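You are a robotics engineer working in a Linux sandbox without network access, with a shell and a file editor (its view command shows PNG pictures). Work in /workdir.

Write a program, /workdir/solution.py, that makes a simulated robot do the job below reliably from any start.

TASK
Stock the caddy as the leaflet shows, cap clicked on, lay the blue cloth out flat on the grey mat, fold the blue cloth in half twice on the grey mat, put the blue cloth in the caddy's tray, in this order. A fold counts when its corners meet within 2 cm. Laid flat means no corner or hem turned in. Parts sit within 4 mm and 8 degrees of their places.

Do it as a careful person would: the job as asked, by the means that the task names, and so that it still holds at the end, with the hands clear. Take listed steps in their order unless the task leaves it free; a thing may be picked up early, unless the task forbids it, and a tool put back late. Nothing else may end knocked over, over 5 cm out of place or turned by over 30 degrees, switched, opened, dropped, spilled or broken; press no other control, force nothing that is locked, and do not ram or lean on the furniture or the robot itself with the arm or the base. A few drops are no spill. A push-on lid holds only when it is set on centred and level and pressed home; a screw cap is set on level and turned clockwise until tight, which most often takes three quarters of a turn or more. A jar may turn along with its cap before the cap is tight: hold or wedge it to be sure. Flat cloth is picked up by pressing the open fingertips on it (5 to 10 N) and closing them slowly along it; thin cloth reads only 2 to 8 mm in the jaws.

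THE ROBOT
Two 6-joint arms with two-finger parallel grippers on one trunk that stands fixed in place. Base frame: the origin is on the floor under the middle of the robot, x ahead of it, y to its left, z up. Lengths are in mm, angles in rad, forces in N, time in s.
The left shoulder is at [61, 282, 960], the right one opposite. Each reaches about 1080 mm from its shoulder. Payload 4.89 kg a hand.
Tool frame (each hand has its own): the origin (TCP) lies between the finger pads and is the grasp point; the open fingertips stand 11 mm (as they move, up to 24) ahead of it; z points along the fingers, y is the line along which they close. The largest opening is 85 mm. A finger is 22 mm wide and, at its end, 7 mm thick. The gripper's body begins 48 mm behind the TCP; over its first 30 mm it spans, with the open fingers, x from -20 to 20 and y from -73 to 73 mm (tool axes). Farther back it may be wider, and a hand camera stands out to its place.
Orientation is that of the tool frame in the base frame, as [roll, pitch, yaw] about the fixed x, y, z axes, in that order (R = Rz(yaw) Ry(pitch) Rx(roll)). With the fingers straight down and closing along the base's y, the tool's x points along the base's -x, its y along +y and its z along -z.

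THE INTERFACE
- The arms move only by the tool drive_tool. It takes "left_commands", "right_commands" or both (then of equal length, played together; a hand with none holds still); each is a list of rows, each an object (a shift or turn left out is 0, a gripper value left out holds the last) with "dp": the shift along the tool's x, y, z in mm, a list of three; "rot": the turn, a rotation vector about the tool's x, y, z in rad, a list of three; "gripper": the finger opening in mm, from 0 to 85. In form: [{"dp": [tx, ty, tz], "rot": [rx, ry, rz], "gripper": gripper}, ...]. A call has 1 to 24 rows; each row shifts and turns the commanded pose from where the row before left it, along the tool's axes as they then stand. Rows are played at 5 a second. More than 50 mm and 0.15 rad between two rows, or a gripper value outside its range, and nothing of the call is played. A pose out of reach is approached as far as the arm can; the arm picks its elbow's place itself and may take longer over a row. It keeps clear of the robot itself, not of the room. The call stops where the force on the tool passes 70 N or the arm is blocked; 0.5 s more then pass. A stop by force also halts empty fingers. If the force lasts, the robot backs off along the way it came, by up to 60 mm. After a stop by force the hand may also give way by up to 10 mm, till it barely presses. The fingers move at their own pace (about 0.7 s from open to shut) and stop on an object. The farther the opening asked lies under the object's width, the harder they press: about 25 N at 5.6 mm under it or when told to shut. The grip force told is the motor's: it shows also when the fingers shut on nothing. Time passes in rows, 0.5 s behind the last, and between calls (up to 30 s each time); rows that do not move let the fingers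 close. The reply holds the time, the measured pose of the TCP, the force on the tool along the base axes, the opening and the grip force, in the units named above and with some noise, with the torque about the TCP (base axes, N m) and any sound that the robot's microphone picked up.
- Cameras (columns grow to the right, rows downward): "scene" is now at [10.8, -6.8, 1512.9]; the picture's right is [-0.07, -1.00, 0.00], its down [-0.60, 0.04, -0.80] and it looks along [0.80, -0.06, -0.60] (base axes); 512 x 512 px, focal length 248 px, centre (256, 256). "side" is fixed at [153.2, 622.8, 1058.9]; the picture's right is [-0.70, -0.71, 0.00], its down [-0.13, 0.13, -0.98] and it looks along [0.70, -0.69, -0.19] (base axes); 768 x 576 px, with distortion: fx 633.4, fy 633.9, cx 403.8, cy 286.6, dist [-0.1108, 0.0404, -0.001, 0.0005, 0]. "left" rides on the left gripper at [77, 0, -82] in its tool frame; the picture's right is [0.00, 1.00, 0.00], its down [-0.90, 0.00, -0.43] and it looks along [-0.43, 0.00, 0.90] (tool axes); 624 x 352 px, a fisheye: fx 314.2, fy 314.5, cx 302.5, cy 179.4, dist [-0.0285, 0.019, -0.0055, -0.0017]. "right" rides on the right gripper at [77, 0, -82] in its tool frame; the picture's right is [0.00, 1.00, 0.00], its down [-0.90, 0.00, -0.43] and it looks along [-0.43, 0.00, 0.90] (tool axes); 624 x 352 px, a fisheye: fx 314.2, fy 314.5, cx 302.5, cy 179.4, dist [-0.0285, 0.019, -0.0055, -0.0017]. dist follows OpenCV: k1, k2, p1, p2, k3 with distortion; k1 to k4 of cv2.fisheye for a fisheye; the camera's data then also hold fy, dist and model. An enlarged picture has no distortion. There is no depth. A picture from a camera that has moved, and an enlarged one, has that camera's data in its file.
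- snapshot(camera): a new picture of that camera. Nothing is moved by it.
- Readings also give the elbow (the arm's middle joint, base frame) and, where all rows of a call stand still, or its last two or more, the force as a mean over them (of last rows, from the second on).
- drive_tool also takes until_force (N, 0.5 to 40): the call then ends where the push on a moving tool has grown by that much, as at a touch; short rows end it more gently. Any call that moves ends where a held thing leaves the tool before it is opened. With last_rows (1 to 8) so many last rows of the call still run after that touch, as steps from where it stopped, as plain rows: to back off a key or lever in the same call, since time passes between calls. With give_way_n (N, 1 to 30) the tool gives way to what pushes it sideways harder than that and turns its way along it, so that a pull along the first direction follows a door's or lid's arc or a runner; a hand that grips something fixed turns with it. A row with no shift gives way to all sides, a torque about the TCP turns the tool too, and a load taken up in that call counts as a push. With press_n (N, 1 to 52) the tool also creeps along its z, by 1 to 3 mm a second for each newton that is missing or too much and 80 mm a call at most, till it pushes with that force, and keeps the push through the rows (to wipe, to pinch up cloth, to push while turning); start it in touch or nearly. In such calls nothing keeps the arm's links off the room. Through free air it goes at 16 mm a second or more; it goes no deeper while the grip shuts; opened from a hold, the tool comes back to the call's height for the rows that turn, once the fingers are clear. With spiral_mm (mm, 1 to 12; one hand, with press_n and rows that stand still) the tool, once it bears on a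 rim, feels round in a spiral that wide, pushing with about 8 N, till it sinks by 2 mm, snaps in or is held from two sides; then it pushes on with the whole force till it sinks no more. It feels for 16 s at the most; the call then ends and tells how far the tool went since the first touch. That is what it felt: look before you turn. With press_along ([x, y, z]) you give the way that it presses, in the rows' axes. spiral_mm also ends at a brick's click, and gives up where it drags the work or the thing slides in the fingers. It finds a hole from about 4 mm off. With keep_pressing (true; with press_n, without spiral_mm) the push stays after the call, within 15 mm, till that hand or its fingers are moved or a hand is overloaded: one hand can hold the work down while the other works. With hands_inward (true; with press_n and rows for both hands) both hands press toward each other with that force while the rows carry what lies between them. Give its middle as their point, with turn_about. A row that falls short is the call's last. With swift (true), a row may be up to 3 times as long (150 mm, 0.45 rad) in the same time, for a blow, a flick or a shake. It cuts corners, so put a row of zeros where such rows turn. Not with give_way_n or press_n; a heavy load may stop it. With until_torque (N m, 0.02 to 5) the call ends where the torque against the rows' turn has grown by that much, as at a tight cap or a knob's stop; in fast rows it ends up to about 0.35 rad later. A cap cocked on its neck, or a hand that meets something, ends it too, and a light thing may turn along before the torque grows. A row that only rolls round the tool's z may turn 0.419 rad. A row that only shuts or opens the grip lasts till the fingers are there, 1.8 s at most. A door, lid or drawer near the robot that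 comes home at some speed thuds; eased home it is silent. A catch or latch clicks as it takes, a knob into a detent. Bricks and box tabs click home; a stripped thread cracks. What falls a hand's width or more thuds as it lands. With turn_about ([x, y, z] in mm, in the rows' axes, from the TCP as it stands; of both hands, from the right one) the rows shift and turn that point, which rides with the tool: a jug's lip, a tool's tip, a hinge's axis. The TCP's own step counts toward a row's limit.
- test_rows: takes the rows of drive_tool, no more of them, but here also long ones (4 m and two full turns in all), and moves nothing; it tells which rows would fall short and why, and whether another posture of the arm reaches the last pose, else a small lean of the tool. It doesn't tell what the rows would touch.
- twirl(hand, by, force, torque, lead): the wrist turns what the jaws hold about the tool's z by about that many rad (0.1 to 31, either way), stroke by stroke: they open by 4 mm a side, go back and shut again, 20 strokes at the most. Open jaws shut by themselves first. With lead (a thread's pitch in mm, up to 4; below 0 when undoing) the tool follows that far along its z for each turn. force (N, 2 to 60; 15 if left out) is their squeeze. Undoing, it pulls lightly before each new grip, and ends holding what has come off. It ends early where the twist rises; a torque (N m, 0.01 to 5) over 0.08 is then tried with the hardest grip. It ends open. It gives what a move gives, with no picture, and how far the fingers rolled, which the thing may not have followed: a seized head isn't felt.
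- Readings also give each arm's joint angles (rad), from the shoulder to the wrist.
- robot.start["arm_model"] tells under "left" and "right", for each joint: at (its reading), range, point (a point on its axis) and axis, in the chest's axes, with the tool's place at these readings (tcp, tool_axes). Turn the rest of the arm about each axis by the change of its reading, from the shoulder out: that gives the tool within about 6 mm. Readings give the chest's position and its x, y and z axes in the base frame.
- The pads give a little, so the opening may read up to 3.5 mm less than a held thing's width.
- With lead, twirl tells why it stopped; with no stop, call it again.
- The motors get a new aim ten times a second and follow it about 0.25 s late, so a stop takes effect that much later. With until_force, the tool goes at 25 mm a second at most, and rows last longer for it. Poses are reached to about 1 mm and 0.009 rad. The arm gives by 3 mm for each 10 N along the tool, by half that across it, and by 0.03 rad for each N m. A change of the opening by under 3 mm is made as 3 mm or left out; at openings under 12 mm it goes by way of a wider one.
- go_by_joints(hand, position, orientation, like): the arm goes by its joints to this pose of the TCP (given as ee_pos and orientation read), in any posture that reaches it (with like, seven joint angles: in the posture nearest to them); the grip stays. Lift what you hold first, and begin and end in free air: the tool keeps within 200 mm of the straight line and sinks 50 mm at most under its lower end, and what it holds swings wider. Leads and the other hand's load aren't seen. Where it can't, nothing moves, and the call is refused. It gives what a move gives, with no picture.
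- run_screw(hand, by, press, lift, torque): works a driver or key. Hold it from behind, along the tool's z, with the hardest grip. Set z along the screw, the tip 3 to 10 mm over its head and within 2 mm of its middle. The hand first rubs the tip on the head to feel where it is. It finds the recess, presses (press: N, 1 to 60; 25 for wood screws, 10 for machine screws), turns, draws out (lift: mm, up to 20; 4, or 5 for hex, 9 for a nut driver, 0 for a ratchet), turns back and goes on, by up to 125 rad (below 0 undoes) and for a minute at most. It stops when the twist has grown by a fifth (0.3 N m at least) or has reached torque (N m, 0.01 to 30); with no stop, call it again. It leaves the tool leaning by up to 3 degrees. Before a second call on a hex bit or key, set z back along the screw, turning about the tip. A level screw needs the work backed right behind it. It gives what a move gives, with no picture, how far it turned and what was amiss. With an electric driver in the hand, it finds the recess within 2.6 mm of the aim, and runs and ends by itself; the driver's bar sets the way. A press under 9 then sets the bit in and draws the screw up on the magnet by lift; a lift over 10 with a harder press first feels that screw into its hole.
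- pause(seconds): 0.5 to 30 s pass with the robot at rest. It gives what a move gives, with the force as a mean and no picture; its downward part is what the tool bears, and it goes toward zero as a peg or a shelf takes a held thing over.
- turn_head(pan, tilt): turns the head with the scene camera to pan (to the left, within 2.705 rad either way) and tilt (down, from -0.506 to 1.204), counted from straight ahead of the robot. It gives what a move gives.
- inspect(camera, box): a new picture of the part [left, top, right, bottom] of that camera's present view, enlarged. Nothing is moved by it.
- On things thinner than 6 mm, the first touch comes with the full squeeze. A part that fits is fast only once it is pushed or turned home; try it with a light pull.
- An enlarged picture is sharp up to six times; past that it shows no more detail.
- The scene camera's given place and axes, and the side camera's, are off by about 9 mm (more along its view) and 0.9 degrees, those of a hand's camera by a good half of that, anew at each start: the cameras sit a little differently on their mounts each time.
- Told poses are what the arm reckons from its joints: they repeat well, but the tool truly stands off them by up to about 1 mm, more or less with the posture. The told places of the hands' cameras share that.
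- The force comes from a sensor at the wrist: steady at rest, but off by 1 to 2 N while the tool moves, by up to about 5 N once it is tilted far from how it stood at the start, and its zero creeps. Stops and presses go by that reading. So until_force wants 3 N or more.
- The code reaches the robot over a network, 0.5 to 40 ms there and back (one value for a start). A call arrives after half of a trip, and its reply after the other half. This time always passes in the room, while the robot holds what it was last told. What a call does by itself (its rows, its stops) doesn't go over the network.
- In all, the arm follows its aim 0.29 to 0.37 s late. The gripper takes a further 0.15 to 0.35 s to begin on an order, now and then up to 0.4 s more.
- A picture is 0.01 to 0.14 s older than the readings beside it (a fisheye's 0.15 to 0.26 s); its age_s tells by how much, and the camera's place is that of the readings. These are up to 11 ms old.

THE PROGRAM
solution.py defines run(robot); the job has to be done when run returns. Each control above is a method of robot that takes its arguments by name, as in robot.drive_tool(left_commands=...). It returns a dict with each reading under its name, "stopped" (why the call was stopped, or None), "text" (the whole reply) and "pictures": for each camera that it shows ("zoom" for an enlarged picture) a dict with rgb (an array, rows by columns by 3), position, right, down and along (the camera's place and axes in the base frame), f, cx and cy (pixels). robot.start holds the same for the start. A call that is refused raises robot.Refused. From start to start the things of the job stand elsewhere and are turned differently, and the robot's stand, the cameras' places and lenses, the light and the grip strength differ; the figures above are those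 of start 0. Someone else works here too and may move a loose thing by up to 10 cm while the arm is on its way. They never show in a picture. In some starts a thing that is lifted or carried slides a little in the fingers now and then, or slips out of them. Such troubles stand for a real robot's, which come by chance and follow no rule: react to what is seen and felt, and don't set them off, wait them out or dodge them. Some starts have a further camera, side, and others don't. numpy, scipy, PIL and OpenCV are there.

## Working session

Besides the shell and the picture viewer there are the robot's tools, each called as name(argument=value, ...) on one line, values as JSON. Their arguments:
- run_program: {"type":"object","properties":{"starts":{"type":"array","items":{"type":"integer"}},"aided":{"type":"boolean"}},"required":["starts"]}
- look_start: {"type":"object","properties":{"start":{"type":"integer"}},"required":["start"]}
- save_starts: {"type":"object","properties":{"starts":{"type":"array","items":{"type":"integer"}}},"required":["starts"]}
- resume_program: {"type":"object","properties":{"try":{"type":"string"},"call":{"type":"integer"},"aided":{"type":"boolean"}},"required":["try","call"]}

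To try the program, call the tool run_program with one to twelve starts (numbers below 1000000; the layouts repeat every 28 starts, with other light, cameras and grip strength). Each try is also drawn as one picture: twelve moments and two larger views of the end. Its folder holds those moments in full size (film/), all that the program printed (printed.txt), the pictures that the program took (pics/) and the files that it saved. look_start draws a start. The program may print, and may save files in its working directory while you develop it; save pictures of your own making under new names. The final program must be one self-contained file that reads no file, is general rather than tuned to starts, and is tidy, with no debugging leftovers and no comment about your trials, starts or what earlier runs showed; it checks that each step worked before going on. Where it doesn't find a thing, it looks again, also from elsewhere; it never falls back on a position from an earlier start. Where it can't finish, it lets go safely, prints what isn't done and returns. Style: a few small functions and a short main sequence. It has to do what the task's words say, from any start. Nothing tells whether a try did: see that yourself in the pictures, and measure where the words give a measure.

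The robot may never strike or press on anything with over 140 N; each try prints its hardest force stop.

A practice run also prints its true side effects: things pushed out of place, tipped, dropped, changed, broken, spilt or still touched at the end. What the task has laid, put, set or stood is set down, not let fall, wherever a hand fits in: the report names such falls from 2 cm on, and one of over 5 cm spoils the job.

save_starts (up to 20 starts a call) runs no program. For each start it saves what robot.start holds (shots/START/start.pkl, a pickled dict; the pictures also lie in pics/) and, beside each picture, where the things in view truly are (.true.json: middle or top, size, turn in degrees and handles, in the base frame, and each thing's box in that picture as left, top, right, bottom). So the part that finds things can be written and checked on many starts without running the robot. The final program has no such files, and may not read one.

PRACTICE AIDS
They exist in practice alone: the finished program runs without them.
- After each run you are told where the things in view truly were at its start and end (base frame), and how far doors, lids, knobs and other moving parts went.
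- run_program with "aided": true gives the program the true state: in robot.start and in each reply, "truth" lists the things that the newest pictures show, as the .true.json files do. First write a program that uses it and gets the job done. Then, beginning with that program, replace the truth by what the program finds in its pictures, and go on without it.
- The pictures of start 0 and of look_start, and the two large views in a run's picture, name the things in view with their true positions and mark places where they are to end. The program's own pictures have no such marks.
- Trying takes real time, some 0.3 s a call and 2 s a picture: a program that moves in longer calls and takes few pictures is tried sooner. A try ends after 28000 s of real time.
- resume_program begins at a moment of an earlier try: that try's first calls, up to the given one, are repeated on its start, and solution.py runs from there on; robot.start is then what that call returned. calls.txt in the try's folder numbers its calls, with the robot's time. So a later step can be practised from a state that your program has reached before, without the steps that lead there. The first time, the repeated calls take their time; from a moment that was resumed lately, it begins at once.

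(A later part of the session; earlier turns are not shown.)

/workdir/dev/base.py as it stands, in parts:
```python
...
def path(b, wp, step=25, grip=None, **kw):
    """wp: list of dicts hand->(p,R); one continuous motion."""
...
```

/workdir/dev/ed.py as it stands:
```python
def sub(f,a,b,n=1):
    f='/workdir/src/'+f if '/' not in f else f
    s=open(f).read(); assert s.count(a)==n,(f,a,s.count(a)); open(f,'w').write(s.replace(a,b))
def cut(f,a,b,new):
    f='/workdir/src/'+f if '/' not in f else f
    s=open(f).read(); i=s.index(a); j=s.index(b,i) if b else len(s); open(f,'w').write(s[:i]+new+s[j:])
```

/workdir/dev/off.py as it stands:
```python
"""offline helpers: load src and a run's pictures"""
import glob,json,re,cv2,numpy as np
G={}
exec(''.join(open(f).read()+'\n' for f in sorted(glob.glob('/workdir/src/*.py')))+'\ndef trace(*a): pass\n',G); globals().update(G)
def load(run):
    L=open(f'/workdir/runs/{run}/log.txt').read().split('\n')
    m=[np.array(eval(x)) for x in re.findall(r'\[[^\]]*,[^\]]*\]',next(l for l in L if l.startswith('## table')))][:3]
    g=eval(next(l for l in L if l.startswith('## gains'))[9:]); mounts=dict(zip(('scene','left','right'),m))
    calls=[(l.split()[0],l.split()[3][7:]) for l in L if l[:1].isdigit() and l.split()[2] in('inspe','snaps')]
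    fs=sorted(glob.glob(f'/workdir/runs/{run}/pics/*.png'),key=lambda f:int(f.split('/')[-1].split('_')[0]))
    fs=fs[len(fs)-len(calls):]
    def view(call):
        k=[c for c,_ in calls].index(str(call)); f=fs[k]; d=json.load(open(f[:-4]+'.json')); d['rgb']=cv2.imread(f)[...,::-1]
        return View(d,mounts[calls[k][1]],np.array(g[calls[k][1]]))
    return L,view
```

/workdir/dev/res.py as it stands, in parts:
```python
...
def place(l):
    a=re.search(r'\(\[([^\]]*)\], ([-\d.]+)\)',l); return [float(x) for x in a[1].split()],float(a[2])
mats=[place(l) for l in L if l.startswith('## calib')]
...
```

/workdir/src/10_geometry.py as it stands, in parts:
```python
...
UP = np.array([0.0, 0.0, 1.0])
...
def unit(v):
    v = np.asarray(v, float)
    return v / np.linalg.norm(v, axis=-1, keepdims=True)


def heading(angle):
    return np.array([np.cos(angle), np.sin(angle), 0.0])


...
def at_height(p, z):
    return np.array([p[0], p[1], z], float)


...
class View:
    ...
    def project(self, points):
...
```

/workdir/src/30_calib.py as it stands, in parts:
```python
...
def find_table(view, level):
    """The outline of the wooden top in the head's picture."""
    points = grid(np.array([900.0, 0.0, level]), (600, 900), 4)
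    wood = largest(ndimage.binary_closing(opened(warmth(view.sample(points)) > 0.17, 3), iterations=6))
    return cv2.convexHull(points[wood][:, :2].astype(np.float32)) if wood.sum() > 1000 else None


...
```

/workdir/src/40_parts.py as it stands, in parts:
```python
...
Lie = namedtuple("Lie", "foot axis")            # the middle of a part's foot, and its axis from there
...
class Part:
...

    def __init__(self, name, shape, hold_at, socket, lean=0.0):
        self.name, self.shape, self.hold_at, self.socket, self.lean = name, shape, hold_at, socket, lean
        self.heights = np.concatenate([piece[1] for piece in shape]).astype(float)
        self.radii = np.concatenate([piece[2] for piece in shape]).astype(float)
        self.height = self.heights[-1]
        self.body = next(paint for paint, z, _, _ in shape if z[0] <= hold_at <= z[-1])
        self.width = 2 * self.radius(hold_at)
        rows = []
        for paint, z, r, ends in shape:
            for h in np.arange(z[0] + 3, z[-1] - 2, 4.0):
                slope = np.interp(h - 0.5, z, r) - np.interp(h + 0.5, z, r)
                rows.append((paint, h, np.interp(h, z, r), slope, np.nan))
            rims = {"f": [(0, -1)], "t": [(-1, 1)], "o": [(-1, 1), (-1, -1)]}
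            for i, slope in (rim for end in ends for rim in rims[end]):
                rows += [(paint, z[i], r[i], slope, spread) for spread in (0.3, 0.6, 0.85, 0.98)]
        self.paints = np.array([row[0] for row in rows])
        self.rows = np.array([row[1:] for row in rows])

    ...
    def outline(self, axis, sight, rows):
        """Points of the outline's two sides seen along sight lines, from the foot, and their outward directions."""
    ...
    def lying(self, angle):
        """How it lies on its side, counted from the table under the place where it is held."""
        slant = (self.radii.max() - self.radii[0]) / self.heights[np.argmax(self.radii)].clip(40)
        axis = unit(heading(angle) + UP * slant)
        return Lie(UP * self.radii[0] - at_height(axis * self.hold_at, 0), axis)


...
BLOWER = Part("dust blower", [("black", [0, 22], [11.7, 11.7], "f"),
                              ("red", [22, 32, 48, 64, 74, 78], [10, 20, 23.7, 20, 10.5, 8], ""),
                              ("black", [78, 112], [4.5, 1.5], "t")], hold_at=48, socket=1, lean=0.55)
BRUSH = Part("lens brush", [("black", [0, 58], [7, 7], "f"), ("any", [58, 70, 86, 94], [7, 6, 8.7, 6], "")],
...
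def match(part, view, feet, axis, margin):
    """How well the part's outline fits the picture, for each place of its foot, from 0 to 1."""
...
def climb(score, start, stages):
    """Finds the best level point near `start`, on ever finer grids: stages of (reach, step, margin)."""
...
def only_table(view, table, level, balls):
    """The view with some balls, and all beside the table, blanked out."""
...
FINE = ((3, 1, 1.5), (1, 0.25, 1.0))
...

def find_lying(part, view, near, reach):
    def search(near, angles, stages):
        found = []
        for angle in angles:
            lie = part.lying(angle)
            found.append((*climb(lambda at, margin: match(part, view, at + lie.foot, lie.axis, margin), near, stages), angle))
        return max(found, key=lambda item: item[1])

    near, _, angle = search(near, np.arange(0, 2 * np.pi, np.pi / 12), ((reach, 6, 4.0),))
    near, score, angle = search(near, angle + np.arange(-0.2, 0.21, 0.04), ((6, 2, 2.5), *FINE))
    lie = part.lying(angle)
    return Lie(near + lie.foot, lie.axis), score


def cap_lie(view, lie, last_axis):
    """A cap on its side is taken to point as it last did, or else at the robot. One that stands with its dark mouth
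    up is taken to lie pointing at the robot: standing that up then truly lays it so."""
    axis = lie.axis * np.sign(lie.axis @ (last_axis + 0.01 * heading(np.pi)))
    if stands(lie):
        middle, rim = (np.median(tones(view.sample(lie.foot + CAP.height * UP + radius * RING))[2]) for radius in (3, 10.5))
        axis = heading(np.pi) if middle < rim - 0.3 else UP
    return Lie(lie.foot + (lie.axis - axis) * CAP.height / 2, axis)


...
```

```bash
cd /workdir; grep -n "" runs/088_start400/log.txt | awk -F: '/socket dust blower/{f=1} f{print}' | grep -E "## |T dust|T swab|!!" | grep -v "## spot \(swab\|lens\)" | cut -c1-170 | awk '{ if ($0 ~ /T dust/) {last=$0} else { if (last!="") print last; last=""; print } }' | head -150
```

```text
311:## socket dust blower [ 774.9  -373.07  739.74] 0.880
317:## spot dust blower ([ 703.93 -120.38  739.74], [0. 0. 1.]) 0.664
318:## grasp right dust blower [ 703.93 -124.56  794.56] 1.571 [-0.52  0.   -0.85]
328:      T dust blower [[814.0, -218.0, 815.0], 1]
330:## slide dust blower 44.000 0.997
340:      T dust blower [[705.0, -120.0, 826.0], 1]
341:## stand True [  0.32   0.25 -14.1 ]
343:      T dust blower [[709.0, -120.0, 796.0], 0]
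348:## caddy ([ 775.65 -372.07  739.74], 0.008) 0.835
350:## spot dust blower ([778.65 194.43 739.74], [0. 0. 1.]) 0.102
354:## spot dust blower ([ 708.9  -119.82  739.74], [0. 0. 1.]) 0.748
359:## socket dust blower [ 774.9  -373.82  739.74] 0.876
365:## spot dust blower ([ 708.15 -119.82  739.74], [0. 0. 1.]) 0.697
366:## grasp right dust blower [ 708.15 -124.    794.56] 1.571 [-0.52  0.   -0.85]
374:      T dust blower [[813.0, -218.0, 814.0], 1]
377:## slide dust blower 40.000 0.960
386:      T dust blower [[704.0, -119.0, 821.0], 1]
387:## stand True [ -0.48   0.11 -14.8 ]
389:      T dust blower [[708.0, -119.0, 796.0], 0]
393:## caddy ([ 776.15 -372.07  739.74], 0.011) 0.844
395:## spot dust blower ([774.9  193.68 739.74], [0. 0. 1.]) 0.134
399:## spot dust blower ([ 707.9  -118.82  739.74], [0. 0. 1.]) 0.750
404:## socket dust blower [ 774.9  -374.07  739.74] 0.868
410:## spot dust blower ([ 707.15 -118.32  739.74], [0. 0. 1.]) 0.677
411:## grasp right dust blower [ 707.15 -122.5   794.56] 1.571 [-0.52  0.   -0.85]
421:      T dust blower [[813.0, -218.0, 815.0], 1]
423:## slide dust blower 44.000 0.998
430:      T dust blower [[705.0, -119.0, 827.0], 2]
431:## stand True [  0.42   0.31 -13.6 ]
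437:      T dust blower [[654.0, -146.0, 764.0], 82]
440:## caddy ([ 776.15 -372.07  739.74], -0.008) 0.821
442:## spot dust blower ([772.9  193.93 739.74], [0. 0. 1.]) 0.117
446:## spot dust blower ([ 704.36 -124.47  751.44], [-0.9  -0.36  0.24]) 0.617
453:## spot dust blower ([ 705.71 -119.33  751.44], [-0.88 -0.42  0.24]) 0.454
454:## grasp right dust blower [ 660.02 -141.04  770.  ] 0.444 [-0.5   0.   -0.86]
469:      T dust blower [[703.0, -120.0, 817.0], 6]
470:287 536.5 drive right=7 until_force=4 r[710.5, -120.7, 791.7] F[-0.3, -2.4, 0.8] w38.9 g28.2 !! stopped in row 7 (right hand): the force on the tool changed by as muc
471:      T dust blower [[702.0, -119.0, 797.0], 6]
472:## stand True [-0.4   0.46 -1.74]
474:      T dust blower [[708.0, -120.0, 796.0], 0]
480:## socket dust blower [ 774.4  -371.57  739.74] 0.862
486:## spot dust blower ([ 707.93 -119.38  739.74], [0. 0. 1.]) 0.690
487:## grasp right dust blower [ 709.02 -123.42  794.56] 1.833 [-0.52  0.   -0.85]
496:      T dust blower [[815.0, -217.0, 815.0], 0]
498:## slide dust blower 44.000 0.991
505:      T dust blower [[705.0, -120.0, 827.0], 0]
506:## stand True [ -0.18   0.35 -13.4 ]
510:      T dust blower [[612.0, -109.0, 764.0], 82]
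513:## caddy ([ 775.65 -371.07  739.74], 0.004) 0.846
515:## spot dust blower ([776.9  193.93 739.74], [0. 0. 1.]) 0.150
519:## spot dust blower ([ 641.58 -153.41  751.44], [-0.55  0.8   0.24]) 0.401
522:## spot dust blower ([ 718.33 -254.07  755.44], [0.97 0.   0.24]) 0.142
525:## spot dust blower ([1065.    137.12  751.44], [0.92 0.31 0.24]) 0.169
532:## spot dust blower ([ 639.18 -156.4   751.44], [-0.49  0.84  0.24]) 0.850
533:## grasp right dust blower [ 613.1  -111.22  768.79] 2.094 [ 0.7   0.   -0.71]
548:      T dust blower [[704.0, -118.0, 814.0], 6]
549:334 628.5 drive right=7 until_force=4 r[707.7, -123.4, 796.6] F[0.6, -2.1, 2.4] w38.9 g27.8 !! stopped in row 6 (right hand): the force on the tool changed by as much
550:      T dust blower [[704.0, -118.0, 797.0], 6]
551:## stand True [0.07 0.46 1.95]
555:      T dust blower [[707.0, -123.0, 796.0], 0]
559:## socket dust blower [ 775.15 -373.32  739.74] 0.872
565:## spot dust blower ([ 706.18 -122.88  739.74], [0. 0. 1.]) 0.671
566:## grasp right dust blower [ 708.27 -126.5   794.56] 2.094 [-0.52  0.   -0.85]
576:      T dust blower [[814.0, -220.0, 814.0], 1]
578:## slide dust blower 40.000 0.964
588:      T dust blower [[704.0, -121.0, 821.0], 1]
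589:## stand True [ -0.38  -0.21 -14.5 ]
593:      T dust blower [[648.0, -86.0, 764.0], 82]
596:## caddy ([ 775.65 -370.57  739.74], 0.004) 0.842
598:## spot dust blower ([1125.15  160.93  739.74], [0. 0. 1.]) 0.144
602:## spot dust blower ([ 697.38 -107.88  751.44], [-0.89  0.4   0.24]) 0.343
605:## spot dust blower ([ 770.4  -416.82  743.74], [0. 0. 1.]) 0.109
609:## spot dust blower ([1150.85  643.12  751.44], [-0.74 -0.63  0.24]) 0.353
612:## spot dust blower ([852.15 265.18 739.74], [0. 0. 1.]) 0.131
617:## spot dust blower ([1079.4  -107.57  739.74], [0. 0. 1.]) 0.148
620:## spot dust blower ([ 697.71 -109.81  751.44], [-0.88  0.42  0.24]) 0.303
624:## spot dust blower ([1093.95 -159.13  755.44], [ 0.74 -0.63  0.24]) 0.193
628:## spot dust blower ([1167.73 -335.67  755.44], [-0.64 -0.73  0.24]) 0.191
631:## caddy ([ 776.15 -372.07  739.74], -0.008) 0.831
633:## spot dust blower ([771.15 192.93 739.74], [0. 0. 1.]) 0.141
637:## spot dust blower ([ 697.88 -108.38  751.44], [-0.89  0.4   0.24]) 0.343
640:## spot dust blower ([ 768.15 -415.57  743.74], [0. 0. 1.]) 0.138
643:## spot dust blower ([1123.73   48.13  751.44], [0.18 0.95 0.24]) 0.252
647:## spot dust blower ([853.15 267.18 739.74], [0. 0. 1.]) 0.147
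652:## spot dust blower ([ 773.65 -211.32  739.74], [0. 0. 1.]) 0.103
656:## spot dust blower ([ 697.71 -109.81  751.44], [-0.88  0.42  0.24]) 0.287
661:## spot dust blower ([1137.9  -186.82  743.74], [0. 0. 1.]) 0.103
665:## spot dust blower ([ 770.65 -240.32  743.74], [0. 0. 1.]) 0.113
668:## caddy ([ 775.65 -371.07  739.74], 0.007) 0.839
670:## spot dust blower ([832.32 194.39 751.44], [0.89 0.38 0.24]) 0.223
674:## spot dust blower ([ 697.63 -108.13  751.44], [-0.89  0.4   0.24]) 0.359
677:## spot dust blower ([ 770.65 -417.07  743.74], [0. 0. 1.]) 0.114
681:## spot dust blower ([1118.93  149.6   751.44], [ 0.08 -0.97  0.24]) 0.258
685:## spot dust blower ([852.15 270.43 739.74], [0. 0. 1.]) 0.122
690:## spot dust blower ([ 777.9  -211.82  739.74], [0. 0. 1.]) 0.110
693:## spot dust blower ([ 697.71 -109.81  751.44], [-0.88  0.42  0.24]) 0.304
698:## spot dust blower ([1137.9  -185.82  743.74], [0. 0. 1.]) 0.105
702:## spot dust blower ([ 769.9  -240.57  743.74], [0. 0. 1.]) 0.121
705:## caddy ([ 775.65 -371.57  739.74], 0.007) 0.851
707:## spot dust blower ([774.9  193.43 739.74], [0. 0. 1.]) 0.116
711:## spot dust blower ([ 697.13 -107.63  751.44], [-0.89  0.4   0.24]) 0.341
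714:## spot dust blower ([ 768.15 -415.57  743.74], [0. 0. 1.]) 0.149
718:## spot dust blower ([1152.85  643.87  751.44], [-0.74 -0.63  0.24]) 0.350
722:## spot dust blower ([852.15 265.93 739.74], [0. 0. 1.]) 0.132
727:## spot dust blower ([1078.9  -107.07  739.74], [0. 0. 1.]) 0.150
731:## spot dust blower ([ 697.21 -109.81  751.44], [-0.88  0.42  0.24]) 0.288
736:## spot dust blower ([1076.17 -711.47  755.44], [0.86 0.45 0.24]) 0.213
740:## spot dust blower ([ 775.65 -501.82  743.74], [0. 0. 1.]) 0.099
743:## caddy ([ 775.65 -371.07  739.74], 0.004) 0.839
745:## spot dust blower ([771.15 192.93 739.74], [0. 0. 1.]) 0.119
749:## spot dust blower ([ 696.88 -107.63  751.44], [-0.89  0.4   0.24]) 0.358
752:## spot dust blower ([ 770.65 -417.07  743.74], [0. 0. 1.]) 0.111
756:## spot dust blower ([1155.25  644.34  751.44], [-0.75 -0.61  0.24]) 0.353
760:## spot dust blower ([863.4  208.18 739.74], [0. 0. 1.]) 0.063
765:## spot dust blower ([1078.9  -106.82  739.74], [0. 0. 1.]) 0.132
769:## spot dust blower ([ 697.71 -110.31  751.44], [-0.88  0.42  0.24]) 0.284
774:## spot dust blower ([1128.4  -188.07  743.74], [0. 0. 1.]) 0.100
777:## spot dust blower ([ 777.15 -501.57  743.74], [0. 0. 1.]) 0.101
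```

```bash
cd /workdir; cat src/20_rig.py; sed -n 1,200p src/10_geometry.py
```

```text
# ---------------------------------------------------------------- the robot

HANDS = ("left", "right")
SIDE = {"left": 1.0, "right": -1.0}


class Trouble(Exception):
    """A step has failed for good."""


def tip_ahead(opening):
    """How far the fingertips stand ahead of the TCP."""
    return 11 + 13 * (1 - (opening / 85.0) ** 2.6)


def yaw_of(R):
    return wrap(angle_of(R[:, 1]) - np.pi / 2)


def raised(pose, dz):
    return Pose(pose.p + UP * dz, pose.R)


def between(a, b, t):
    """A pose on the way from a to b; the wrist never turns through its half-turn stop."""
    yaw_a, yaw_b = yaw_of(a.R), yaw_of(b.R)
    A, B = turn(-UP * yaw_a) @ a.R, turn(-UP * yaw_b) @ b.R
    swing = Rotation.from_matrix(A.T @ B).as_rotvec()
    return Pose(a.p + t * (b.p - a.p), turn(UP * (yaw_a + t * (yaw_b - yaw_a))) @ A @ turn(t * swing))


def row_between(a, b):
    return {"dp": (a.R.T @ (b.p - a.p)).tolist(), "rot": Rotation.from_matrix(a.R.T @ b.R).as_rotvec().tolist()}


def slack(hand, pose):
    """How much reach the arm has to spare at a pose, in mm."""
    fingers = pose.R[:, 2]
    wrist = pose.p - 242 * fingers - [60, 420 * SIDE[hand], 960]
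    swing = angle_of(wrist) + SIDE[hand] * np.arcsin(min(1, 127 / np.hypot(*wrist[:2])))
    normal = heading(swing + np.pi / 2)
    joint = wrist - 100 * unit(np.cross(fingers, normal))
    return 803 - np.linalg.norm(joint - normal * (joint @ normal))


def rest_pose(hand):
    return Pose(np.array([600.0, 480 * SIDE[hand], 1100]), facing_down(0))


class Rig:
    """The robot, its latest readings and the seats of its cameras."""

    def __init__(self, robot):
        self.robot = robot
        self.reading = robot.start
        self.sounds = ""
        self.lenses = dict(robot.start["pictures"])
        self.seen_from = {hand: self.pose(hand) for hand in HANDS}
        self.mounts = {camera: np.zeros(6) for camera in ("scene", *HANDS)}
        self.gains = dict.fromkeys(self.mounts, 1.0)

    def pose(self, hand):
        return Pose(np.array(self.reading[hand + "_ee_pos"], float),
                    Rotation.from_euler("xyz", self.reading[hand + "_orientation"]).as_matrix())

    def width(self, hand):
        return self.reading[hand + "_gripper_width"]

    def squeeze(self, hand):
        return self.reading[hand + "_grasp_force"]

    def heard_click(self):
        return any(word in self.sounds for word in ("snap", "click"))

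    def drive(self, rows, **options):
        """Plays rows, given for each hand; tells whether they ran to their end."""
        count = len(next(iter(rows.values())))
        for k in range(0, count, 24):
            commands = {hand + "_commands": rows[hand][k:k + 24] for hand in rows}
            self.reading = self.robot.drive_tool(**commands, **options)
            self.sounds += str(self.reading.get("heard", ""))
            if self.reading["stopped"] or k + 24 < count and any("out of reach" in key for key in self.reading):
                return False
        return True

    def follow(self, *goals, step=40.0, grip=None, exact=False, **options):
        """Moves through goals, each a pose for one or both hands; tells whether the last was reached."""
        now = {hand: self.pose(hand) for hand in goals[0]}
        rows = {hand: [] for hand in now}
        for goal in goals:
            count = 1
            for hand, pose in goal.items():
                angle = 20 * np.linalg.norm(row_between(now[hand], between(now[hand], pose, 0.05))["rot"])
                count = max(count, np.linalg.norm(pose.p - now[hand].p) / step, angle / 0.13)
            for hand, pose in goal.items():
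                way = [between(now[hand], pose, t) for t in np.linspace(0, 1, int(np.ceil(count)) + 1)]
                rows[hand] += [row_between(a, b) for a, b in zip(way, way[1:])]
            now = goal
        for hand in rows:
            rows[hand] += [{}] * (3 if exact else 0)
            if grip is not None:
                rows[hand][0]["gripper"] = float(grip)
        if not self.drive(rows, **options):
            return False
        left = {hand: [row_between(self.pose(hand), pose), {}, {}] for hand, pose in now.items()}
        error = max(max(np.linalg.norm(row["dp"]), 100 * np.linalg.norm(row["rot"])) for row, _, _ in left.values())
        return error < 8 and (not exact or error < 0.5 or self.drive(left))

    def move(self, hand, *poses, **options):
        return self.follow(*({hand: pose} for pose in poses), **options)

    def grip(self, hands, opening):
        return self.drive({hand: [{"gripper": float(opening)}, {}] for hand in hands})

    def over(self, hand, pose, level):
        """The way to a pose: up to a level, across, and down."""
        now = self.pose(hand)
        return [Pose(at_height(now.p, max(level, now.p[2])), now.R)][:int(now.p[2] < level - 5)] + \
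               [Pose(at_height(pose.p, max(level, pose.p[2])), pose.R), pose][:1 + int(pose.p[2] < level - 5)]

    def turn_head(self, pan, tilt):
        self.reading = self.robot.turn_head(pan=float(pan), tilt=float(tilt))
        self.look("scene")

    def lens(self, camera):
        """The camera as it stands now, with its last picture."""
        data = dict(self.lenses[camera])
        if camera in HANDS:
            then, now = self.seen_from[camera], self.pose(camera)
            R = now.R @ then.R.T
            data.update({key: R @ data[key] for key in ("right", "down", "along")})
            data["position"] = now.p + R @ (np.asarray(data["position"]) - then.p)
        return View(data, self.mounts[camera], self.gains[camera])

    def look(self, camera, at=None):
        """A new picture; enlarged on the points `at`, if they are given."""
        if at is None:
            data = self.lenses[camera] = self.robot.snapshot(camera=camera)["pictures"][camera]
            if camera in HANDS:
                self.seen_from[camera] = self.pose(camera)
        else:
            lens = self.lens(camera)
            uv = lens.project(np.reshape(at, (-1, 3)))
            size = np.array(lens.rgb.shape[1::-1])
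            low = np.clip(uv.min(0), 0, size - 60)
            box = np.r_[low, np.clip(uv.max(0), low + 60, size)]
            data = self.robot.inspect(camera=camera, box=[int(v) for v in box])["pictures"]["zoom"]
        return View(data, self.mounts[camera], self.gains[camera])
# ---------------------------------------------------------------- geometry

UP = np.array([0.0, 0.0, 1.0])
Pose = namedtuple("Pose", "p R")
Place = namedtuple("Place", "centre angle")     # a point on the table and a heading


def unit(v):
    v = np.asarray(v, float)
    return v / np.linalg.norm(v, axis=-1, keepdims=True)


def heading(angle):
    return np.array([np.cos(angle), np.sin(angle), 0.0])


RING = np.array([heading(angle) for angle in np.linspace(0, 2 * np.pi, 20, endpoint=False)])


def angle_of(v):
    return float(np.arctan2(v[1], v[0]))


def wrap(angle, period=2 * np.pi):
    return (angle + period / 2) % period - period / 2


def turn(vector):
    return Rotation.from_rotvec(vector).as_matrix()


def at_height(p, z):
    return np.array([p[0], p[1], z], float)


def placed(place, local):
    """Points given in a place's own frame, in the base frame."""
    return place.centre + np.asarray(local, float) @ turn(UP * place.angle).T


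def facing_down(yaw, lean=0.0):
    """Tool axes with the fingers down. At yaw 0 they close along y and the camera looks ahead;
    lean swings the fingers about their closing line, away from the camera."""
    return turn(UP * yaw) @ turn([0, np.pi - lean, 0])


def tipped(R, angle, toward):
    """Tool axes R with the fingers swung toward a level direction."""
    return turn(angle * np.cross(toward, UP)) @ R


def grid(centre, half, step):
    """Level points round a centre; rows run along x, columns along y."""
    dx, dy = np.meshgrid(*(np.arange(-h, h + step / 2, step) for h in np.broadcast_to(half, 2)), indexing="ij")
    return centre + np.stack([dx, dy, 0 * dx], -1)


# ---------------------------------------------------------------- pictures

class View:
    """A picture and its camera, corrected by `mount` (shift and turn in the camera's own axes) and colour gains."""

    def __init__(self, data, mount, gains=1.0):
        self.data = data
        raw = np.asarray(data["rgb"], np.float32)
        unclipped = np.clip((240 - raw.min(-1, keepdims=True)) / 50, 0, 1)
        self.rgb = raw * np.float32(gains) ** unclipped
        self.told = Rotation.from_matrix(np.column_stack([data[k] for k in ("right", "down", "along")])).as_matrix()
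        self.seat(mount)

    def seat(self, mount):
        self.position = np.asarray(self.data["position"], float) + self.told @ mount[:3]
        self.axes = self.told @ turn(mount[3:])

    def project(self, points):
        d = self.data
        x, y, z = np.moveaxis((np.asarray(points) - self.position) @ self.axes, -1, 0)
        if d.get("model") == "fisheye":
            r = np.hypot(x, y) + 1e-9
            a = np.minimum(np.arctan2(r, z), 1.6)
            scale = a * np.polyval([*d["dist"][::-1], 1.0], a * a) / r
        else:
            scale = 1 / np.maximum(z, 1e-3)
        return np.stack([d["cx"] + d["f"] * scale * x, d["cy"] + d.get("fy", d["f"]) * scale * y], -1) - 0.5

    def sample(self, points, image=None):
        """The picture's values at points in space; NaN outside it."""
        image = self.rgb if image is None else image
        uv = np.clip(self.project(points), -9, 9999).astype(np.float32)
        count = uv.size // 2
        flat = np.resize(uv.reshape(-1, 2), (-(-count // 1024), 1024, 2))
        values = cv2.remap(image, flat, None, cv2.INTER_LINEAR, borderValue=(np.nan,) * 4)
        return values.reshape(-1, *image.shape[2:])[:count].reshape(uv.shape[:-1] + image.shape[2:])

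    def onto(self, points, z):
        """Where the sight lines through points meet the level z."""
        rays = np.asarray(points) - self.position
        return self.position + rays * ((z - self.position[2]) / rays[..., 2])[..., None]

    def pixel_size(self, points):
        return np.linalg.norm(np.asarray(points) - self.position, axis=-1) / self.data["f"]


def largest(mask):
    count, labels, stats, _ = cv2.connectedComponentsWithStats(mask.astype(np.uint8), connectivity=4)
    return labels == 1 + np.argmax(stats[1:, cv2.CC_STAT_AREA]) if count > 1 else np.zeros_like(mask, bool)


def opened(mask, size):
    disc = cv2.getStructuringElement(cv2.MORPH_ELLIPSE, (size, size))
    return cv2.morphologyEx(mask.astype(np.uint8), cv2.MORPH_OPEN, disc) > 0
```

```bash
cd /workdir; sed -n 596,622p runs/088_start400/log.txt | cut -c1-150; grep -n "def find_table" -A32 src/30_calib.py; grep -n "def within" -A8 src/*.py; grep -n "def find_edge" -A25 src/*.py
```

```text
## caddy ([ 775.65 -370.57  739.74], 0.004) 0.842
361 None inspe camera=scene box=[76, 223, 226, 306]
## spot dust blower ([1125.15  160.93  739.74], [0. 0. 1.]) 0.144
## spot swab tube ([1090.4   101.43  739.74], [0. 0. 1.]) 0.049
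## spot lens brush ([866.65 214.43 739.74], [0. 0. 1.]) 0.810
362 None inspe camera=scene box=[184, 222, 323, 302]
## spot dust blower ([ 697.38 -107.88  751.44], [-0.89  0.4   0.24]) 0.343
## spot swab tube ([786.65 -29.82 739.74], [0. 0. 1.]) 0.817
363 None inspe camera=scene box=[272, 220, 420, 299]
## spot dust blower ([ 770.4  -416.82  743.74], [0. 0. 1.]) 0.109
364 684.9 drive left=10 l[821.4, 350.3, 1058.1] F[-1.1, 0.2, 0.3] w85.3 g0.0
365 686.2 drive left=3 l[822.9, 350.9, 1057.7] F[-0.7, -0.2, -0.1] w85.3 g0.0
366 None snaps camera=left
## spot dust blower ([1150.85  643.12  751.44], [-0.74 -0.63  0.24]) 0.353
367 690.7 drive left=11 l[841.7, 386.3, 1057.5] F[-0.8, -0.6, 0.4] w85.3 g0.0
368 None snaps camera=left
## spot dust blower ([852.15 265.18 739.74], [0. 0. 1.]) 0.131
369 694.6 drive left=8 l[600.3, 480.2, 1099.4] F[-0.5, -0.1, 0.4] w85.3 g0.0
370 698.4 drive right=15 r[743.6, -50.3, 1074.8] F[-1.0, -0.2, -0.3] w85.3 g0.0
371 699.6 drive right=3 r[742.7, -49.2, 1075.0] F[-0.6, 0.2, 0.0] w85.3 g0.0
372 None snaps camera=right
## spot dust blower ([1079.4  -107.57  739.74], [0. 0. 1.]) 0.148
373 704.2 drive right=11 r[799.0, -152.5, 1074.4] F[0.0, -0.4, 0.8] w85.3 g0.1
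374 None snaps camera=right
## spot dust blower ([ 697.71 -109.81  751.44], [-0.88  0.42  0.24]) 0.303
375 708.1 drive right=9 r[600.5, -481.3, 1099.2] F[-0.4, -0.6, 0.7] w85.3 g0.0
376 710.6 drive right=9 r[822.3, -449.3, 1057.5] F[-0.4, -0.1, 0.4] w85.3 g0.0
8:def find_table(view, level):
9-    """The outline of the wooden top in the head's picture."""
10-    points = grid(np.array([900.0, 0.0, level]), (600, 900), 4)
11-    wood = largest(ndimage.binary_closing(opened(warmth(view.sample(points)) > 0.17, 3), iterations=6))
12-    return cv2.convexHull(points[wood][:, :2].astype(np.float32)) if wood.sum() > 1000 else None
13-
14-
15-def within(outline, p):
16-    """How far a point lies inside an outline."""
17-    return cv2.pointPolygonTest(outline, (float(p[0]), float(p[1])), True)
18-
19-
20-def guess_mat(view):
21-    """The mat in the head's picture: the big dark grey square within the wooden top."""
22-    level = 750.0
23-    table = find_table(view, level)
24-    if table is None:
25-        return None
26-    points = grid(np.array([900.0, 0.0, level]), (600, 900), 4)
27-    rgb = np.nan_to_num(view.sample(points))
28-    corners = ((table - points[0, 0, :2]) / 4)[..., ::-1].astype(np.int32)
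29-    on_table = cv2.fillConvexPoly(np.zeros(points.shape[:2], np.uint8), corners, 1) > 0
30-    dark = rgb[..., 0] < np.median(rgb[on_table & (warmth(rgb) > 0.17), 0])
31-    grey = largest(opened(on_table & dark & (abs(warmth(rgb)) < 0.14), 11))
32-    if grey.sum() < 2000:
33-        return None
34-    corners = cv2.boxPoints(cv2.minAreaRect(points[grey][:, :2].astype(np.float32)))
35-    scale = MAT_SIDE / (np.sqrt(grey.sum()) * 4)
36-    if not 0.75 < scale < 1.35:
37-        return None
38-    centre = view.position + (at_height(corners.mean(0), level) - view.position) * scale
39-    return Place(centre, wrap(angle_of(corners[1] - corners[0]), np.pi / 2))
40-
src/30_calib.py:15:def within(outline, p):
src/30_calib.py-16-    """How far a point lies inside an outline."""
src/30_calib.py-17-    return cv2.pointPolygonTest(outline, (float(p[0]), float(p[1])), True)
src/30_calib.py-18-
src/30_calib.py-19-
src/30_calib.py-20-def guess_mat(view):
src/30_calib.py-21-    """The mat in the head's picture: the big dark grey square within the wooden top."""
src/30_calib.py-22-    level = 750.0
src/30_calib.py-23-    table = find_table(view, level)
--
src/78_flat.py:166:def within_reach(room, hem):
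src/78_flat.py-167-    return (unit(hem["left"].p - hem["right"].p)[1] > -0.35
src/78_flat.py-168-            and all(pinch_pose(room, *item) for item in corner_pinches(hem).items()))
src/78_flat.py-169-
src/78_flat.py-170-
src/78_flat.py-171-def lay_flat(rig, room):
src/78_flat.py-172-    """Works on the cloth till it lies open and square on the mat, with no corner or hem turned in.
src/78_flat.py-173-    Where a move has changed nothing, another is tried."""
src/78_flat.py-174-    laid, last, stuck, allowed = None, 0, 0, 7
src/30_calib.py:100:def find_edge(views, mat):
src/30_calib.py-101-    """The table's edge before the mat, from views that look down past it; its heading points into the table."""
src/30_calib.py-102-    along, back = np.arange(-180, 181, 10.0), MAT_SIDE / 2 + np.arange(4, 80, 0.5)
src/30_calib.py-103-    points = placed(mat, np.stack(np.broadcast_arrays(-back, along[:, None], 0.0), -1))
src/30_calib.py-104-    found = []
src/30_calib.py-105-    for view in views:
src/30_calib.py-106-        for line, rgb in zip(points, view.sample(points)):
src/30_calib.py-107-            warm = ndimage.gaussian_filter1d(warmth(rgb), 2)
src/30_calib.py-108-            beyond = warm < 0.6 * warm[:8].mean()
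src/30_calib.py-109-            if beyond.any() and warm[:8].min() > 0.17 and view.position[0] > line[np.argmax(beyond), 0]:
src/30_calib.py-110-                found.append(line[np.argmax(beyond), :2])
src/30_calib.py-111-    if len(found) < 20:
src/30_calib.py-112-        return None
src/30_calib.py-113-    line = cv2.fitLine(np.float32(found), cv2.DIST_L1, 0, 0.01, 0.01)[:, 0]
src/30_calib.py-114-    return Place(at_height(line[2:], mat.centre[2]), wrap(angle_of(line) + np.pi / 2, np.pi))
```

```bash
cd /workdir; cat > /tmp/t3.py <<'E'
import sys; sys.path.insert(0,'/workdir/dev')
from off import *
L,view=load('088_start400')
v0=view(5); table=find_table(v0,739.74); print(table[:,0].round())
ims=[]
for c in (362,374):
    v=view(c); m=only_table(v,table,739.74,[])
    print(c,find_lying(BLOWER,v,np.array([660,-90,739.74]),40),find_lying(BLOWER,m,np.array([660,-90,739.74]),40))
    im=np.nan_to_num(m.rgb).clip(0,255).astype(np.uint8)[...,::-1]; ims.append(cv2.resize(im,(900,int(900*im.shape[0]/im.shape[1]))))
cv2.imwrite('/tmp/a.png',np.vstack(ims))
E
grep -n "snaps\|inspe" runs/088_start400/log.txt | head -3; python3 /tmp/t3.py
```

```text
4:4 None snaps camera=scene
5:5 None inspe camera=scene box=[180, 217, 326, 301]
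15:13 None snaps camera=right
[[1324. -208.]
 [1320. -204.]
 [ 728.  264.]
 [ 708.  264.]
 [ 684.  260.]
 [ 596.  244.]
 [ 592.  240.]
 [ 592. -328.]
 [ 596. -332.]
 [ 652. -348.]
 [1040. -456.]
 [1256. -516.]
 [1300. -528.]
 [1316. -532.]
 [1320. -532.]
 [1324. -528.]]
362 (Lie(foot=array([ 697.0597728, -109.9861477,  751.44     ]), axis=array([-0.87624527,  0.41637808,  0.24253563])), np.float32(0.34274513)) (Lie(foot=array([ 697.0597728, -109.9861477,  751.44     ]), axis=array([-0.87624527,  0.41637808,  0.24253563])), np.float32(0.34274513))
374 (Lie(foot=array([609.72755983, -72.43896774, 751.44      ]), axis=array([ 0.9067175 , -0.34502151,  0.24253563])), np.float32(0.23398435)) (Lie(foot=array([609.72755983, -72.43896774, 751.44      ]), axis=array([ 0.9067175 , -0.34502151,  0.24253563])), np.float32(0.23398435))
```

View /tmp/a.png

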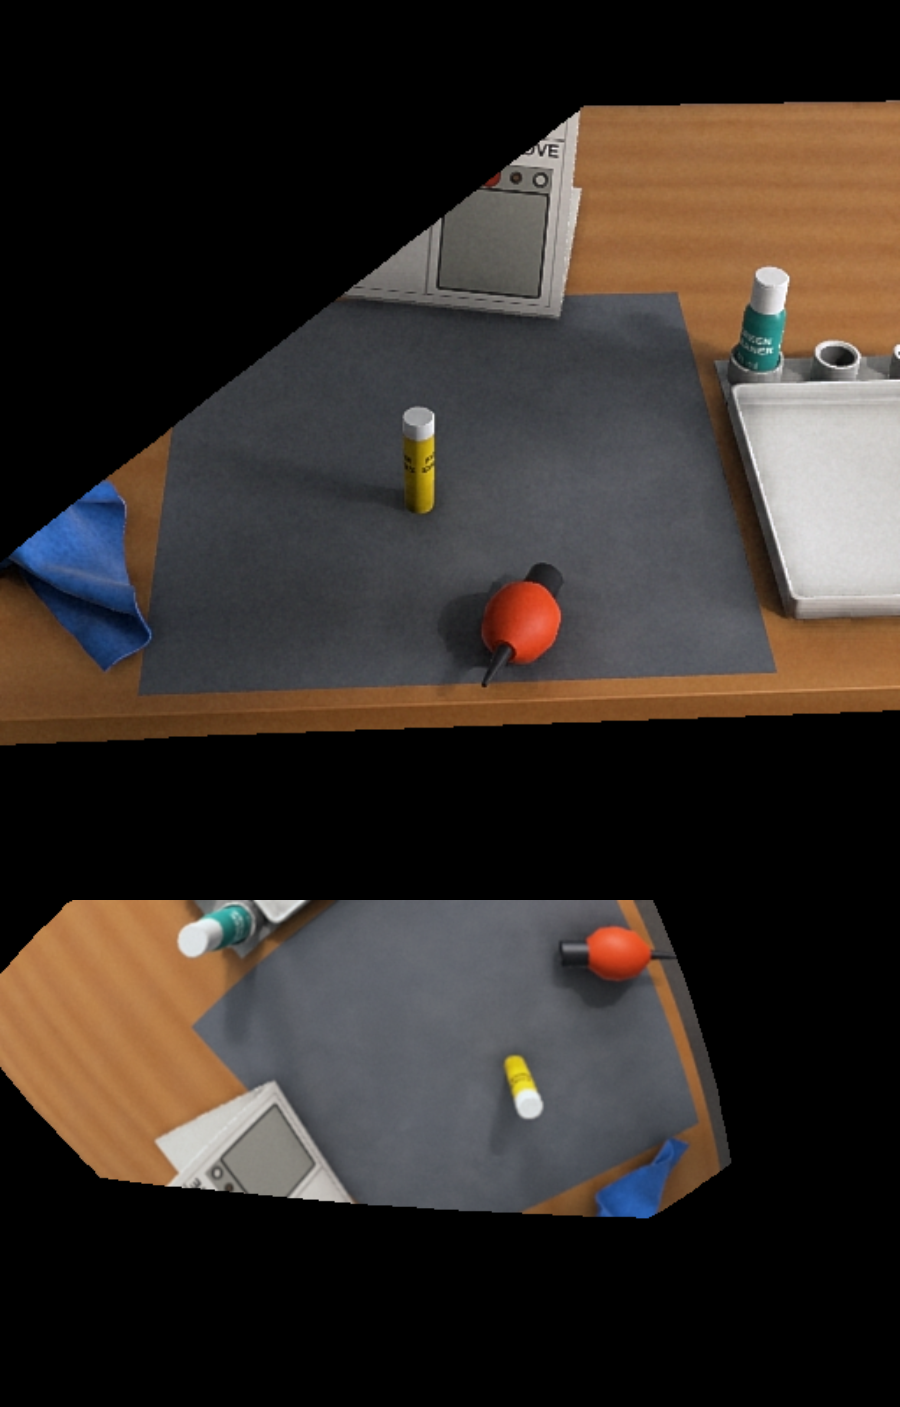

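```bash
cd /workdir; cat dev/ed.py; python3 - <<'E'
import sys; sys.path.insert(0,'dev')
from ed import *
sub('src/40_parts.py','''    def __init__(self, name, shape, hold_at, socket, lean=0.0):
        self.name, self.shape, self.hold_at, self.socket, self.lean = name, shape, hold_at, socket, lean
''','''    def __init__(self, name, shape, hold_at, socket, lean=0.0, slant=0.0):
        self.name, self.shape, self.hold_at, self.socket = name, shape, hold_at, socket
        self.lean, self.slant = lean, slant     # of the hand that holds it, and of its axis when it lies
''')
sub('src/40_parts.py','''        slant = (self.radii.max() - self.radii[0]) / self.heights[np.argmax(self.radii)].clip(40)
        axis = unit(heading(angle) + UP * slant)
        return Lie(UP * self.radii[0] - at_height(axis * self.hold_at, 0), axis)
''','''        axis = unit(heading(angle) + UP * self.slant)
        return Lie(UP * self.width / 2 - axis * self.hold_at, axis)
''')
sub('src/40_parts.py','hold_at=48, socket=1, lean=0.55)','hold_at=48, socket=1, lean=0.55, slant=0.15)')
E
cat > /tmp/t3.py <<'E'
import sys,os; sys.path.insert(0,'/workdir/dev')
from off import *
for d in sorted(glob.glob('/workdir/runs/08[078]_*')+glob.glob('/workdir/runs/075_*')):
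    run=os.path.basename(d)
    try: L,view=load(run)
    except Exception as e: print(run,e); continue
    seen=set(); T=None
    for i,l in enumerate(L):
        if l.startswith('      T dust'): T=eval(l[l.index('[['):])
        if l.startswith('## spot dust') and T and T[1]>60:
            m=re.findall(r'\[([^\]]*)\]',l); foot=np.array(m[0].split(),float)
            if np.linalg.norm(foot-T[0])>80: continue
            c=next(x for x in L[i::-1] if x[:1].isdigit()); key=(tuple(T[0]),c.split()[3])
            if key in seen: continue
            seen.add(key); v=view(c.split()[0]); out=[]
            for s in (0.25,0.2,0.15,0.1):
                BLOWER.slant=s; out.append(float(find_lying(BLOWER,v,at_height(T[0],740),24)[1]))
            print(run,c.split()[3],T,l.split()[-1],np.round(out,2))
E
python3 /tmp/t3.py
```

```text
def sub(f,a,b,n=1):
    f='/workdir/src/'+f if '/' not in f else f
    s=open(f).read(); assert s.count(a)==n,(f,a,s.count(a)); open(f,'w').write(s.replace(a,b))
def cut(f,a,b,new):
    f='/workdir/src/'+f if '/' not in f else f
    s=open(f).read(); i=s.index(a); j=s.index(b,i) if b else len(s); open(f,'w').write(s[:i]+new+s[j:])
075_start101 camera=right [[736.0, -95.0, 764.0], 82] 0.082 [0.34 0.35 0.37 0.28]
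075_start101 camera=scene [[736.0, -95.0, 764.0], 82] 0.514 [0.52 0.71 0.81 0.65]
075_start104 camera=scene [[760.0, 22.0, 764.0], 82] 0.477 [0.48 0.57 0.74 0.67]
075_start104 camera=left [[760.0, 22.0, 764.0], 82] 0.816 [0.82 0.83 0.85 0.83]
080_start112 camera=scene [[859.0, 80.0, 764.0], 82] 0.305 [0.3  0.33 0.35 0.37]
080_start112 camera=left [[859.0, 80.0, 764.0], 82] 0.434 [0.43 0.45 0.46 0.48]
080_start117 camera=scene [[720.0, -197.0, 764.0], 82] 0.773 [0.77 0.79 0.78 0.75]
080_start117 camera=right [[720.0, -197.0, 764.0], 82] 0.737 [0.74 0.77 0.77 0.75]
080_start120 camera=scene [[746.0, -78.0, 764.0], 82] 0.746 [0.75 0.85 0.92 0.86]
080_start120 camera=right [[746.0, -78.0, 764.0], 82] 0.810 [0.82 0.84 0.85 0.85]
080_start121 
087_start121 camera=scene [[807.0, 179.0, 764.0], 82] 0.304 [0.31 0.44 0.43 0.4 ]
087_start121 camera=left [[807.0, 179.0, 764.0], 82] 0.604 [0.23 0.22 0.6  0.52]
088_start106 camera=scene [[735.0, 15.0, 764.0], 82] 0.358 [0.36 0.43 0.54 0.4 ]
088_start106 camera=right [[735.0, 15.0, 764.0], 82] 0.399 [0.4  0.39 0.35 0.24]
088_start106 camera=scene [[701.0, -37.0, 764.0], 82] 0.401 [0.41 0.51 0.57 0.41]
088_start106 camera=right [[701.0, -37.0, 764.0], 82] 0.427 [0.43 0.4  0.6  0.53]
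088_start115 camera=scene [[758.0, 47.0, 764.0], 82] 0.626 [0.61 0.32 0.68 0.73]
088_start115 camera=right [[758.0, 47.0, 764.0], 82] 0.833 [0.83 0.85 0.86 0.85]
088_start115 camera=scene [[796.0, -240.0, 764.0], 82] 0.760 [0.76 0.78 0.78 0.79]
088_start115 camera=right [[796.0, -240.0, 764.0], 82] 0.833 [0.83 0.9  0.89 0.8 ]
088_start400 camera=scene [[654.0, -146.0, 764.0], 82] 0.617 [0.57 0.71 0.79 0.65]
088_start400 camera=right [[654.0, -146.0, 764.0], 82] 0.454 [0.45 0.57 0.79 0.63]
088_start400 camera=scene [[612.0, -109.0, 764.0], 82] 0.401 [0.4  0.29 0.54 0.46]
088_start400 camera=right [[612.0, -109.0, 764.0], 82] 0.850 [0.85 0.88 0.9  0.9 ]
088_start400 camera=scene [[648.0, -86.0, 764.0], 82] 0.343 [0.37 0.39 0.44 0.36]
088_start400 camera=right [[648.0, -86.0, 764.0], 82] 0.303 [0.3  0.31 0.3  0.34]
088_start404 camera=scene [[747.0, -227.0, 764.0], 82] 0.711 [0.71 0.8  0.82 0.72]
088_start404 camera=right [[747.0, -227.0, 764.0], 82] 0.850 [0.86 0.88 0.89 0.89]
```

```bash
cd /workdir; python3 - <<'E'
import sys; sys.path.insert(0,'dev')
from ed import *
cut('src/40_parts.py','def find_lying','def cap_lie','''def find_lying(part, view, near, reach):
    def search(near, angles, stages):
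        found = []
        for angle in angles:
            lie = part.lying(angle)
            found.append((*climb(lambda at, margin: match(part, view, at + lie.foot, lie.axis, margin), near, stages), angle))
        return sorted(found, key=lambda item: -item[1])

    rough = search(near, np.arange(0, 2 * np.pi, np.pi / 12), ((reach, 6, 4.0),))
    fine = [search(at, angle + np.arange(-0.2, 0.21, 0.04), ((6, 2, 2.5), *FINE))[0] for at, _, angle in rough[:3]]
    near, score, angle = max(fine, key=lambda item: item[1])
    lie = part.lying(angle)
    return Lie(near + lie.foot, lie.axis), score


''')
E
sed -i 's/for s in (0.25,0.2,0.15,0.1)/for s in (0.15,)/' /tmp/t3.py; time python3 /tmp/t3.py
cat > /tmp/t4.py <<'E'
import sys; sys.path.insert(0,'/workdir/dev')
from off import *
ims=[]
for run,c,at in (('088_start400',362,(648,-86)),('088_start400',374,(648,-86))):
    L,view=load(run); v=view(c); lie,s=find_lying(BLOWER,v,np.array([*at,740.]),24); print(lie,s)
    im=np.nan_to_num(v.rgb).clip(0,255).astype(np.uint8)[...,::-1]; k=5; u=v.project(np.array([*at,764.])).astype(int)
    im=cv2.resize(im,None,fx=k,fy=k,interpolation=cv2.INTER_CUBIC)
    pts,_=BLOWER.outline(lie.axis,unit(lie.foot+56*lie.axis-v.position)[None],slice(None))
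    for p in v.project(lie.foot+pts.reshape(-1,3)): cv2.circle(im,((p+0.5)*k).astype(int),2,(0,255,0),-1)
    im=cv2.copyMakeBorder(im,300,300,300,300,0); ims.append(im[u[1]*k:u[1]*k+600,u[0]*k:u[0]*k+600])
cv2.imwrite('/tmp/a.png',np.hstack(ims))
E
python3 /tmp/t4.py
```

```text
075_start101 camera=right [[736.0, -95.0, 764.0], 82] 0.082 [0.37]
075_start101 camera=scene [[736.0, -95.0, 764.0], 82] 0.514 [0.81]
075_start104 camera=scene [[760.0, 22.0, 764.0], 82] 0.477 [0.74]
075_start104 camera=left [[760.0, 22.0, 764.0], 82] 0.816 [0.85]
080_start112 camera=scene [[859.0, 80.0, 764.0], 82] 0.305 [0.35]
080_start112 camera=left [[859.0, 80.0, 764.0], 82] 0.434 [0.46]
080_start117 camera=scene [[720.0, -197.0, 764.0], 82] 0.773 [0.78]
080_start117 camera=right [[720.0, -197.0, 764.0], 82] 0.737 [0.77]
080_start120 camera=scene [[746.0, -78.0, 764.0], 82] 0.746 [0.93]
080_start120 camera=right [[746.0, -78.0, 764.0], 82] 0.810 [0.85]
080_start121 
087_start121 camera=scene [[807.0, 179.0, 764.0], 82] 0.304 [0.43]
087_start121 camera=left [[807.0, 179.0, 764.0], 82] 0.604 [0.6]
088_start106 camera=scene [[735.0, 15.0, 764.0], 82] 0.358 [0.54]
088_start106 camera=right [[735.0, 15.0, 764.0], 82] 0.399 [0.35]
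088_start106 camera=scene [[701.0, -37.0, 764.0], 82] 0.401 [0.57]
088_start106 camera=right [[701.0, -37.0, 764.0], 82] 0.427 [0.6]
088_start115 camera=scene [[758.0, 47.0, 764.0], 82] 0.626 [0.68]
088_start115 camera=right [[758.0, 47.0, 764.0], 82] 0.833 [0.86]
088_start115 camera=scene [[796.0, -240.0, 764.0], 82] 0.760 [0.78]
088_start115 camera=right [[796.0, -240.0, 764.0], 82] 0.833 [0.89]
088_start400 camera=scene [[654.0, -146.0, 764.0], 82] 0.617 [0.79]
088_start400 camera=right [[654.0, -146.0, 764.0], 82] 0.454 [0.79]
088_start400 camera=scene [[612.0, -109.0, 764.0], 82] 0.401 [0.54]
088_start400 camera=right [[612.0, -109.0, 764.0], 82] 0.850 [0.9]
088_start400 camera=scene [[648.0, -86.0, 764.0], 82] 0.343 [0.46]
088_start400 camera=right [[648.0, -86.0, 764.0], 82] 0.303 [0.3]
088_start404 camera=scene [[747.0, -227.0, 764.0], 82] 0.711 [0.82]
088_start404 camera=right [[747.0, -227.0, 764.0], 82] 0.850 [0.89]
Lie(foot=array([ 697.12456566, -109.62332455,  756.57965826]), axis=array([-0.89322012,  0.42444426,  0.14834045])) 0.4629189
Lie(foot=array([ 698.37456566, -110.12332455,  756.57965826]), axis=array([-0.89322012,  0.42444426,  0.14834045])) 0.302838
real	0m15.875s
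user	0m15.881s
sys	0m0.145s
```

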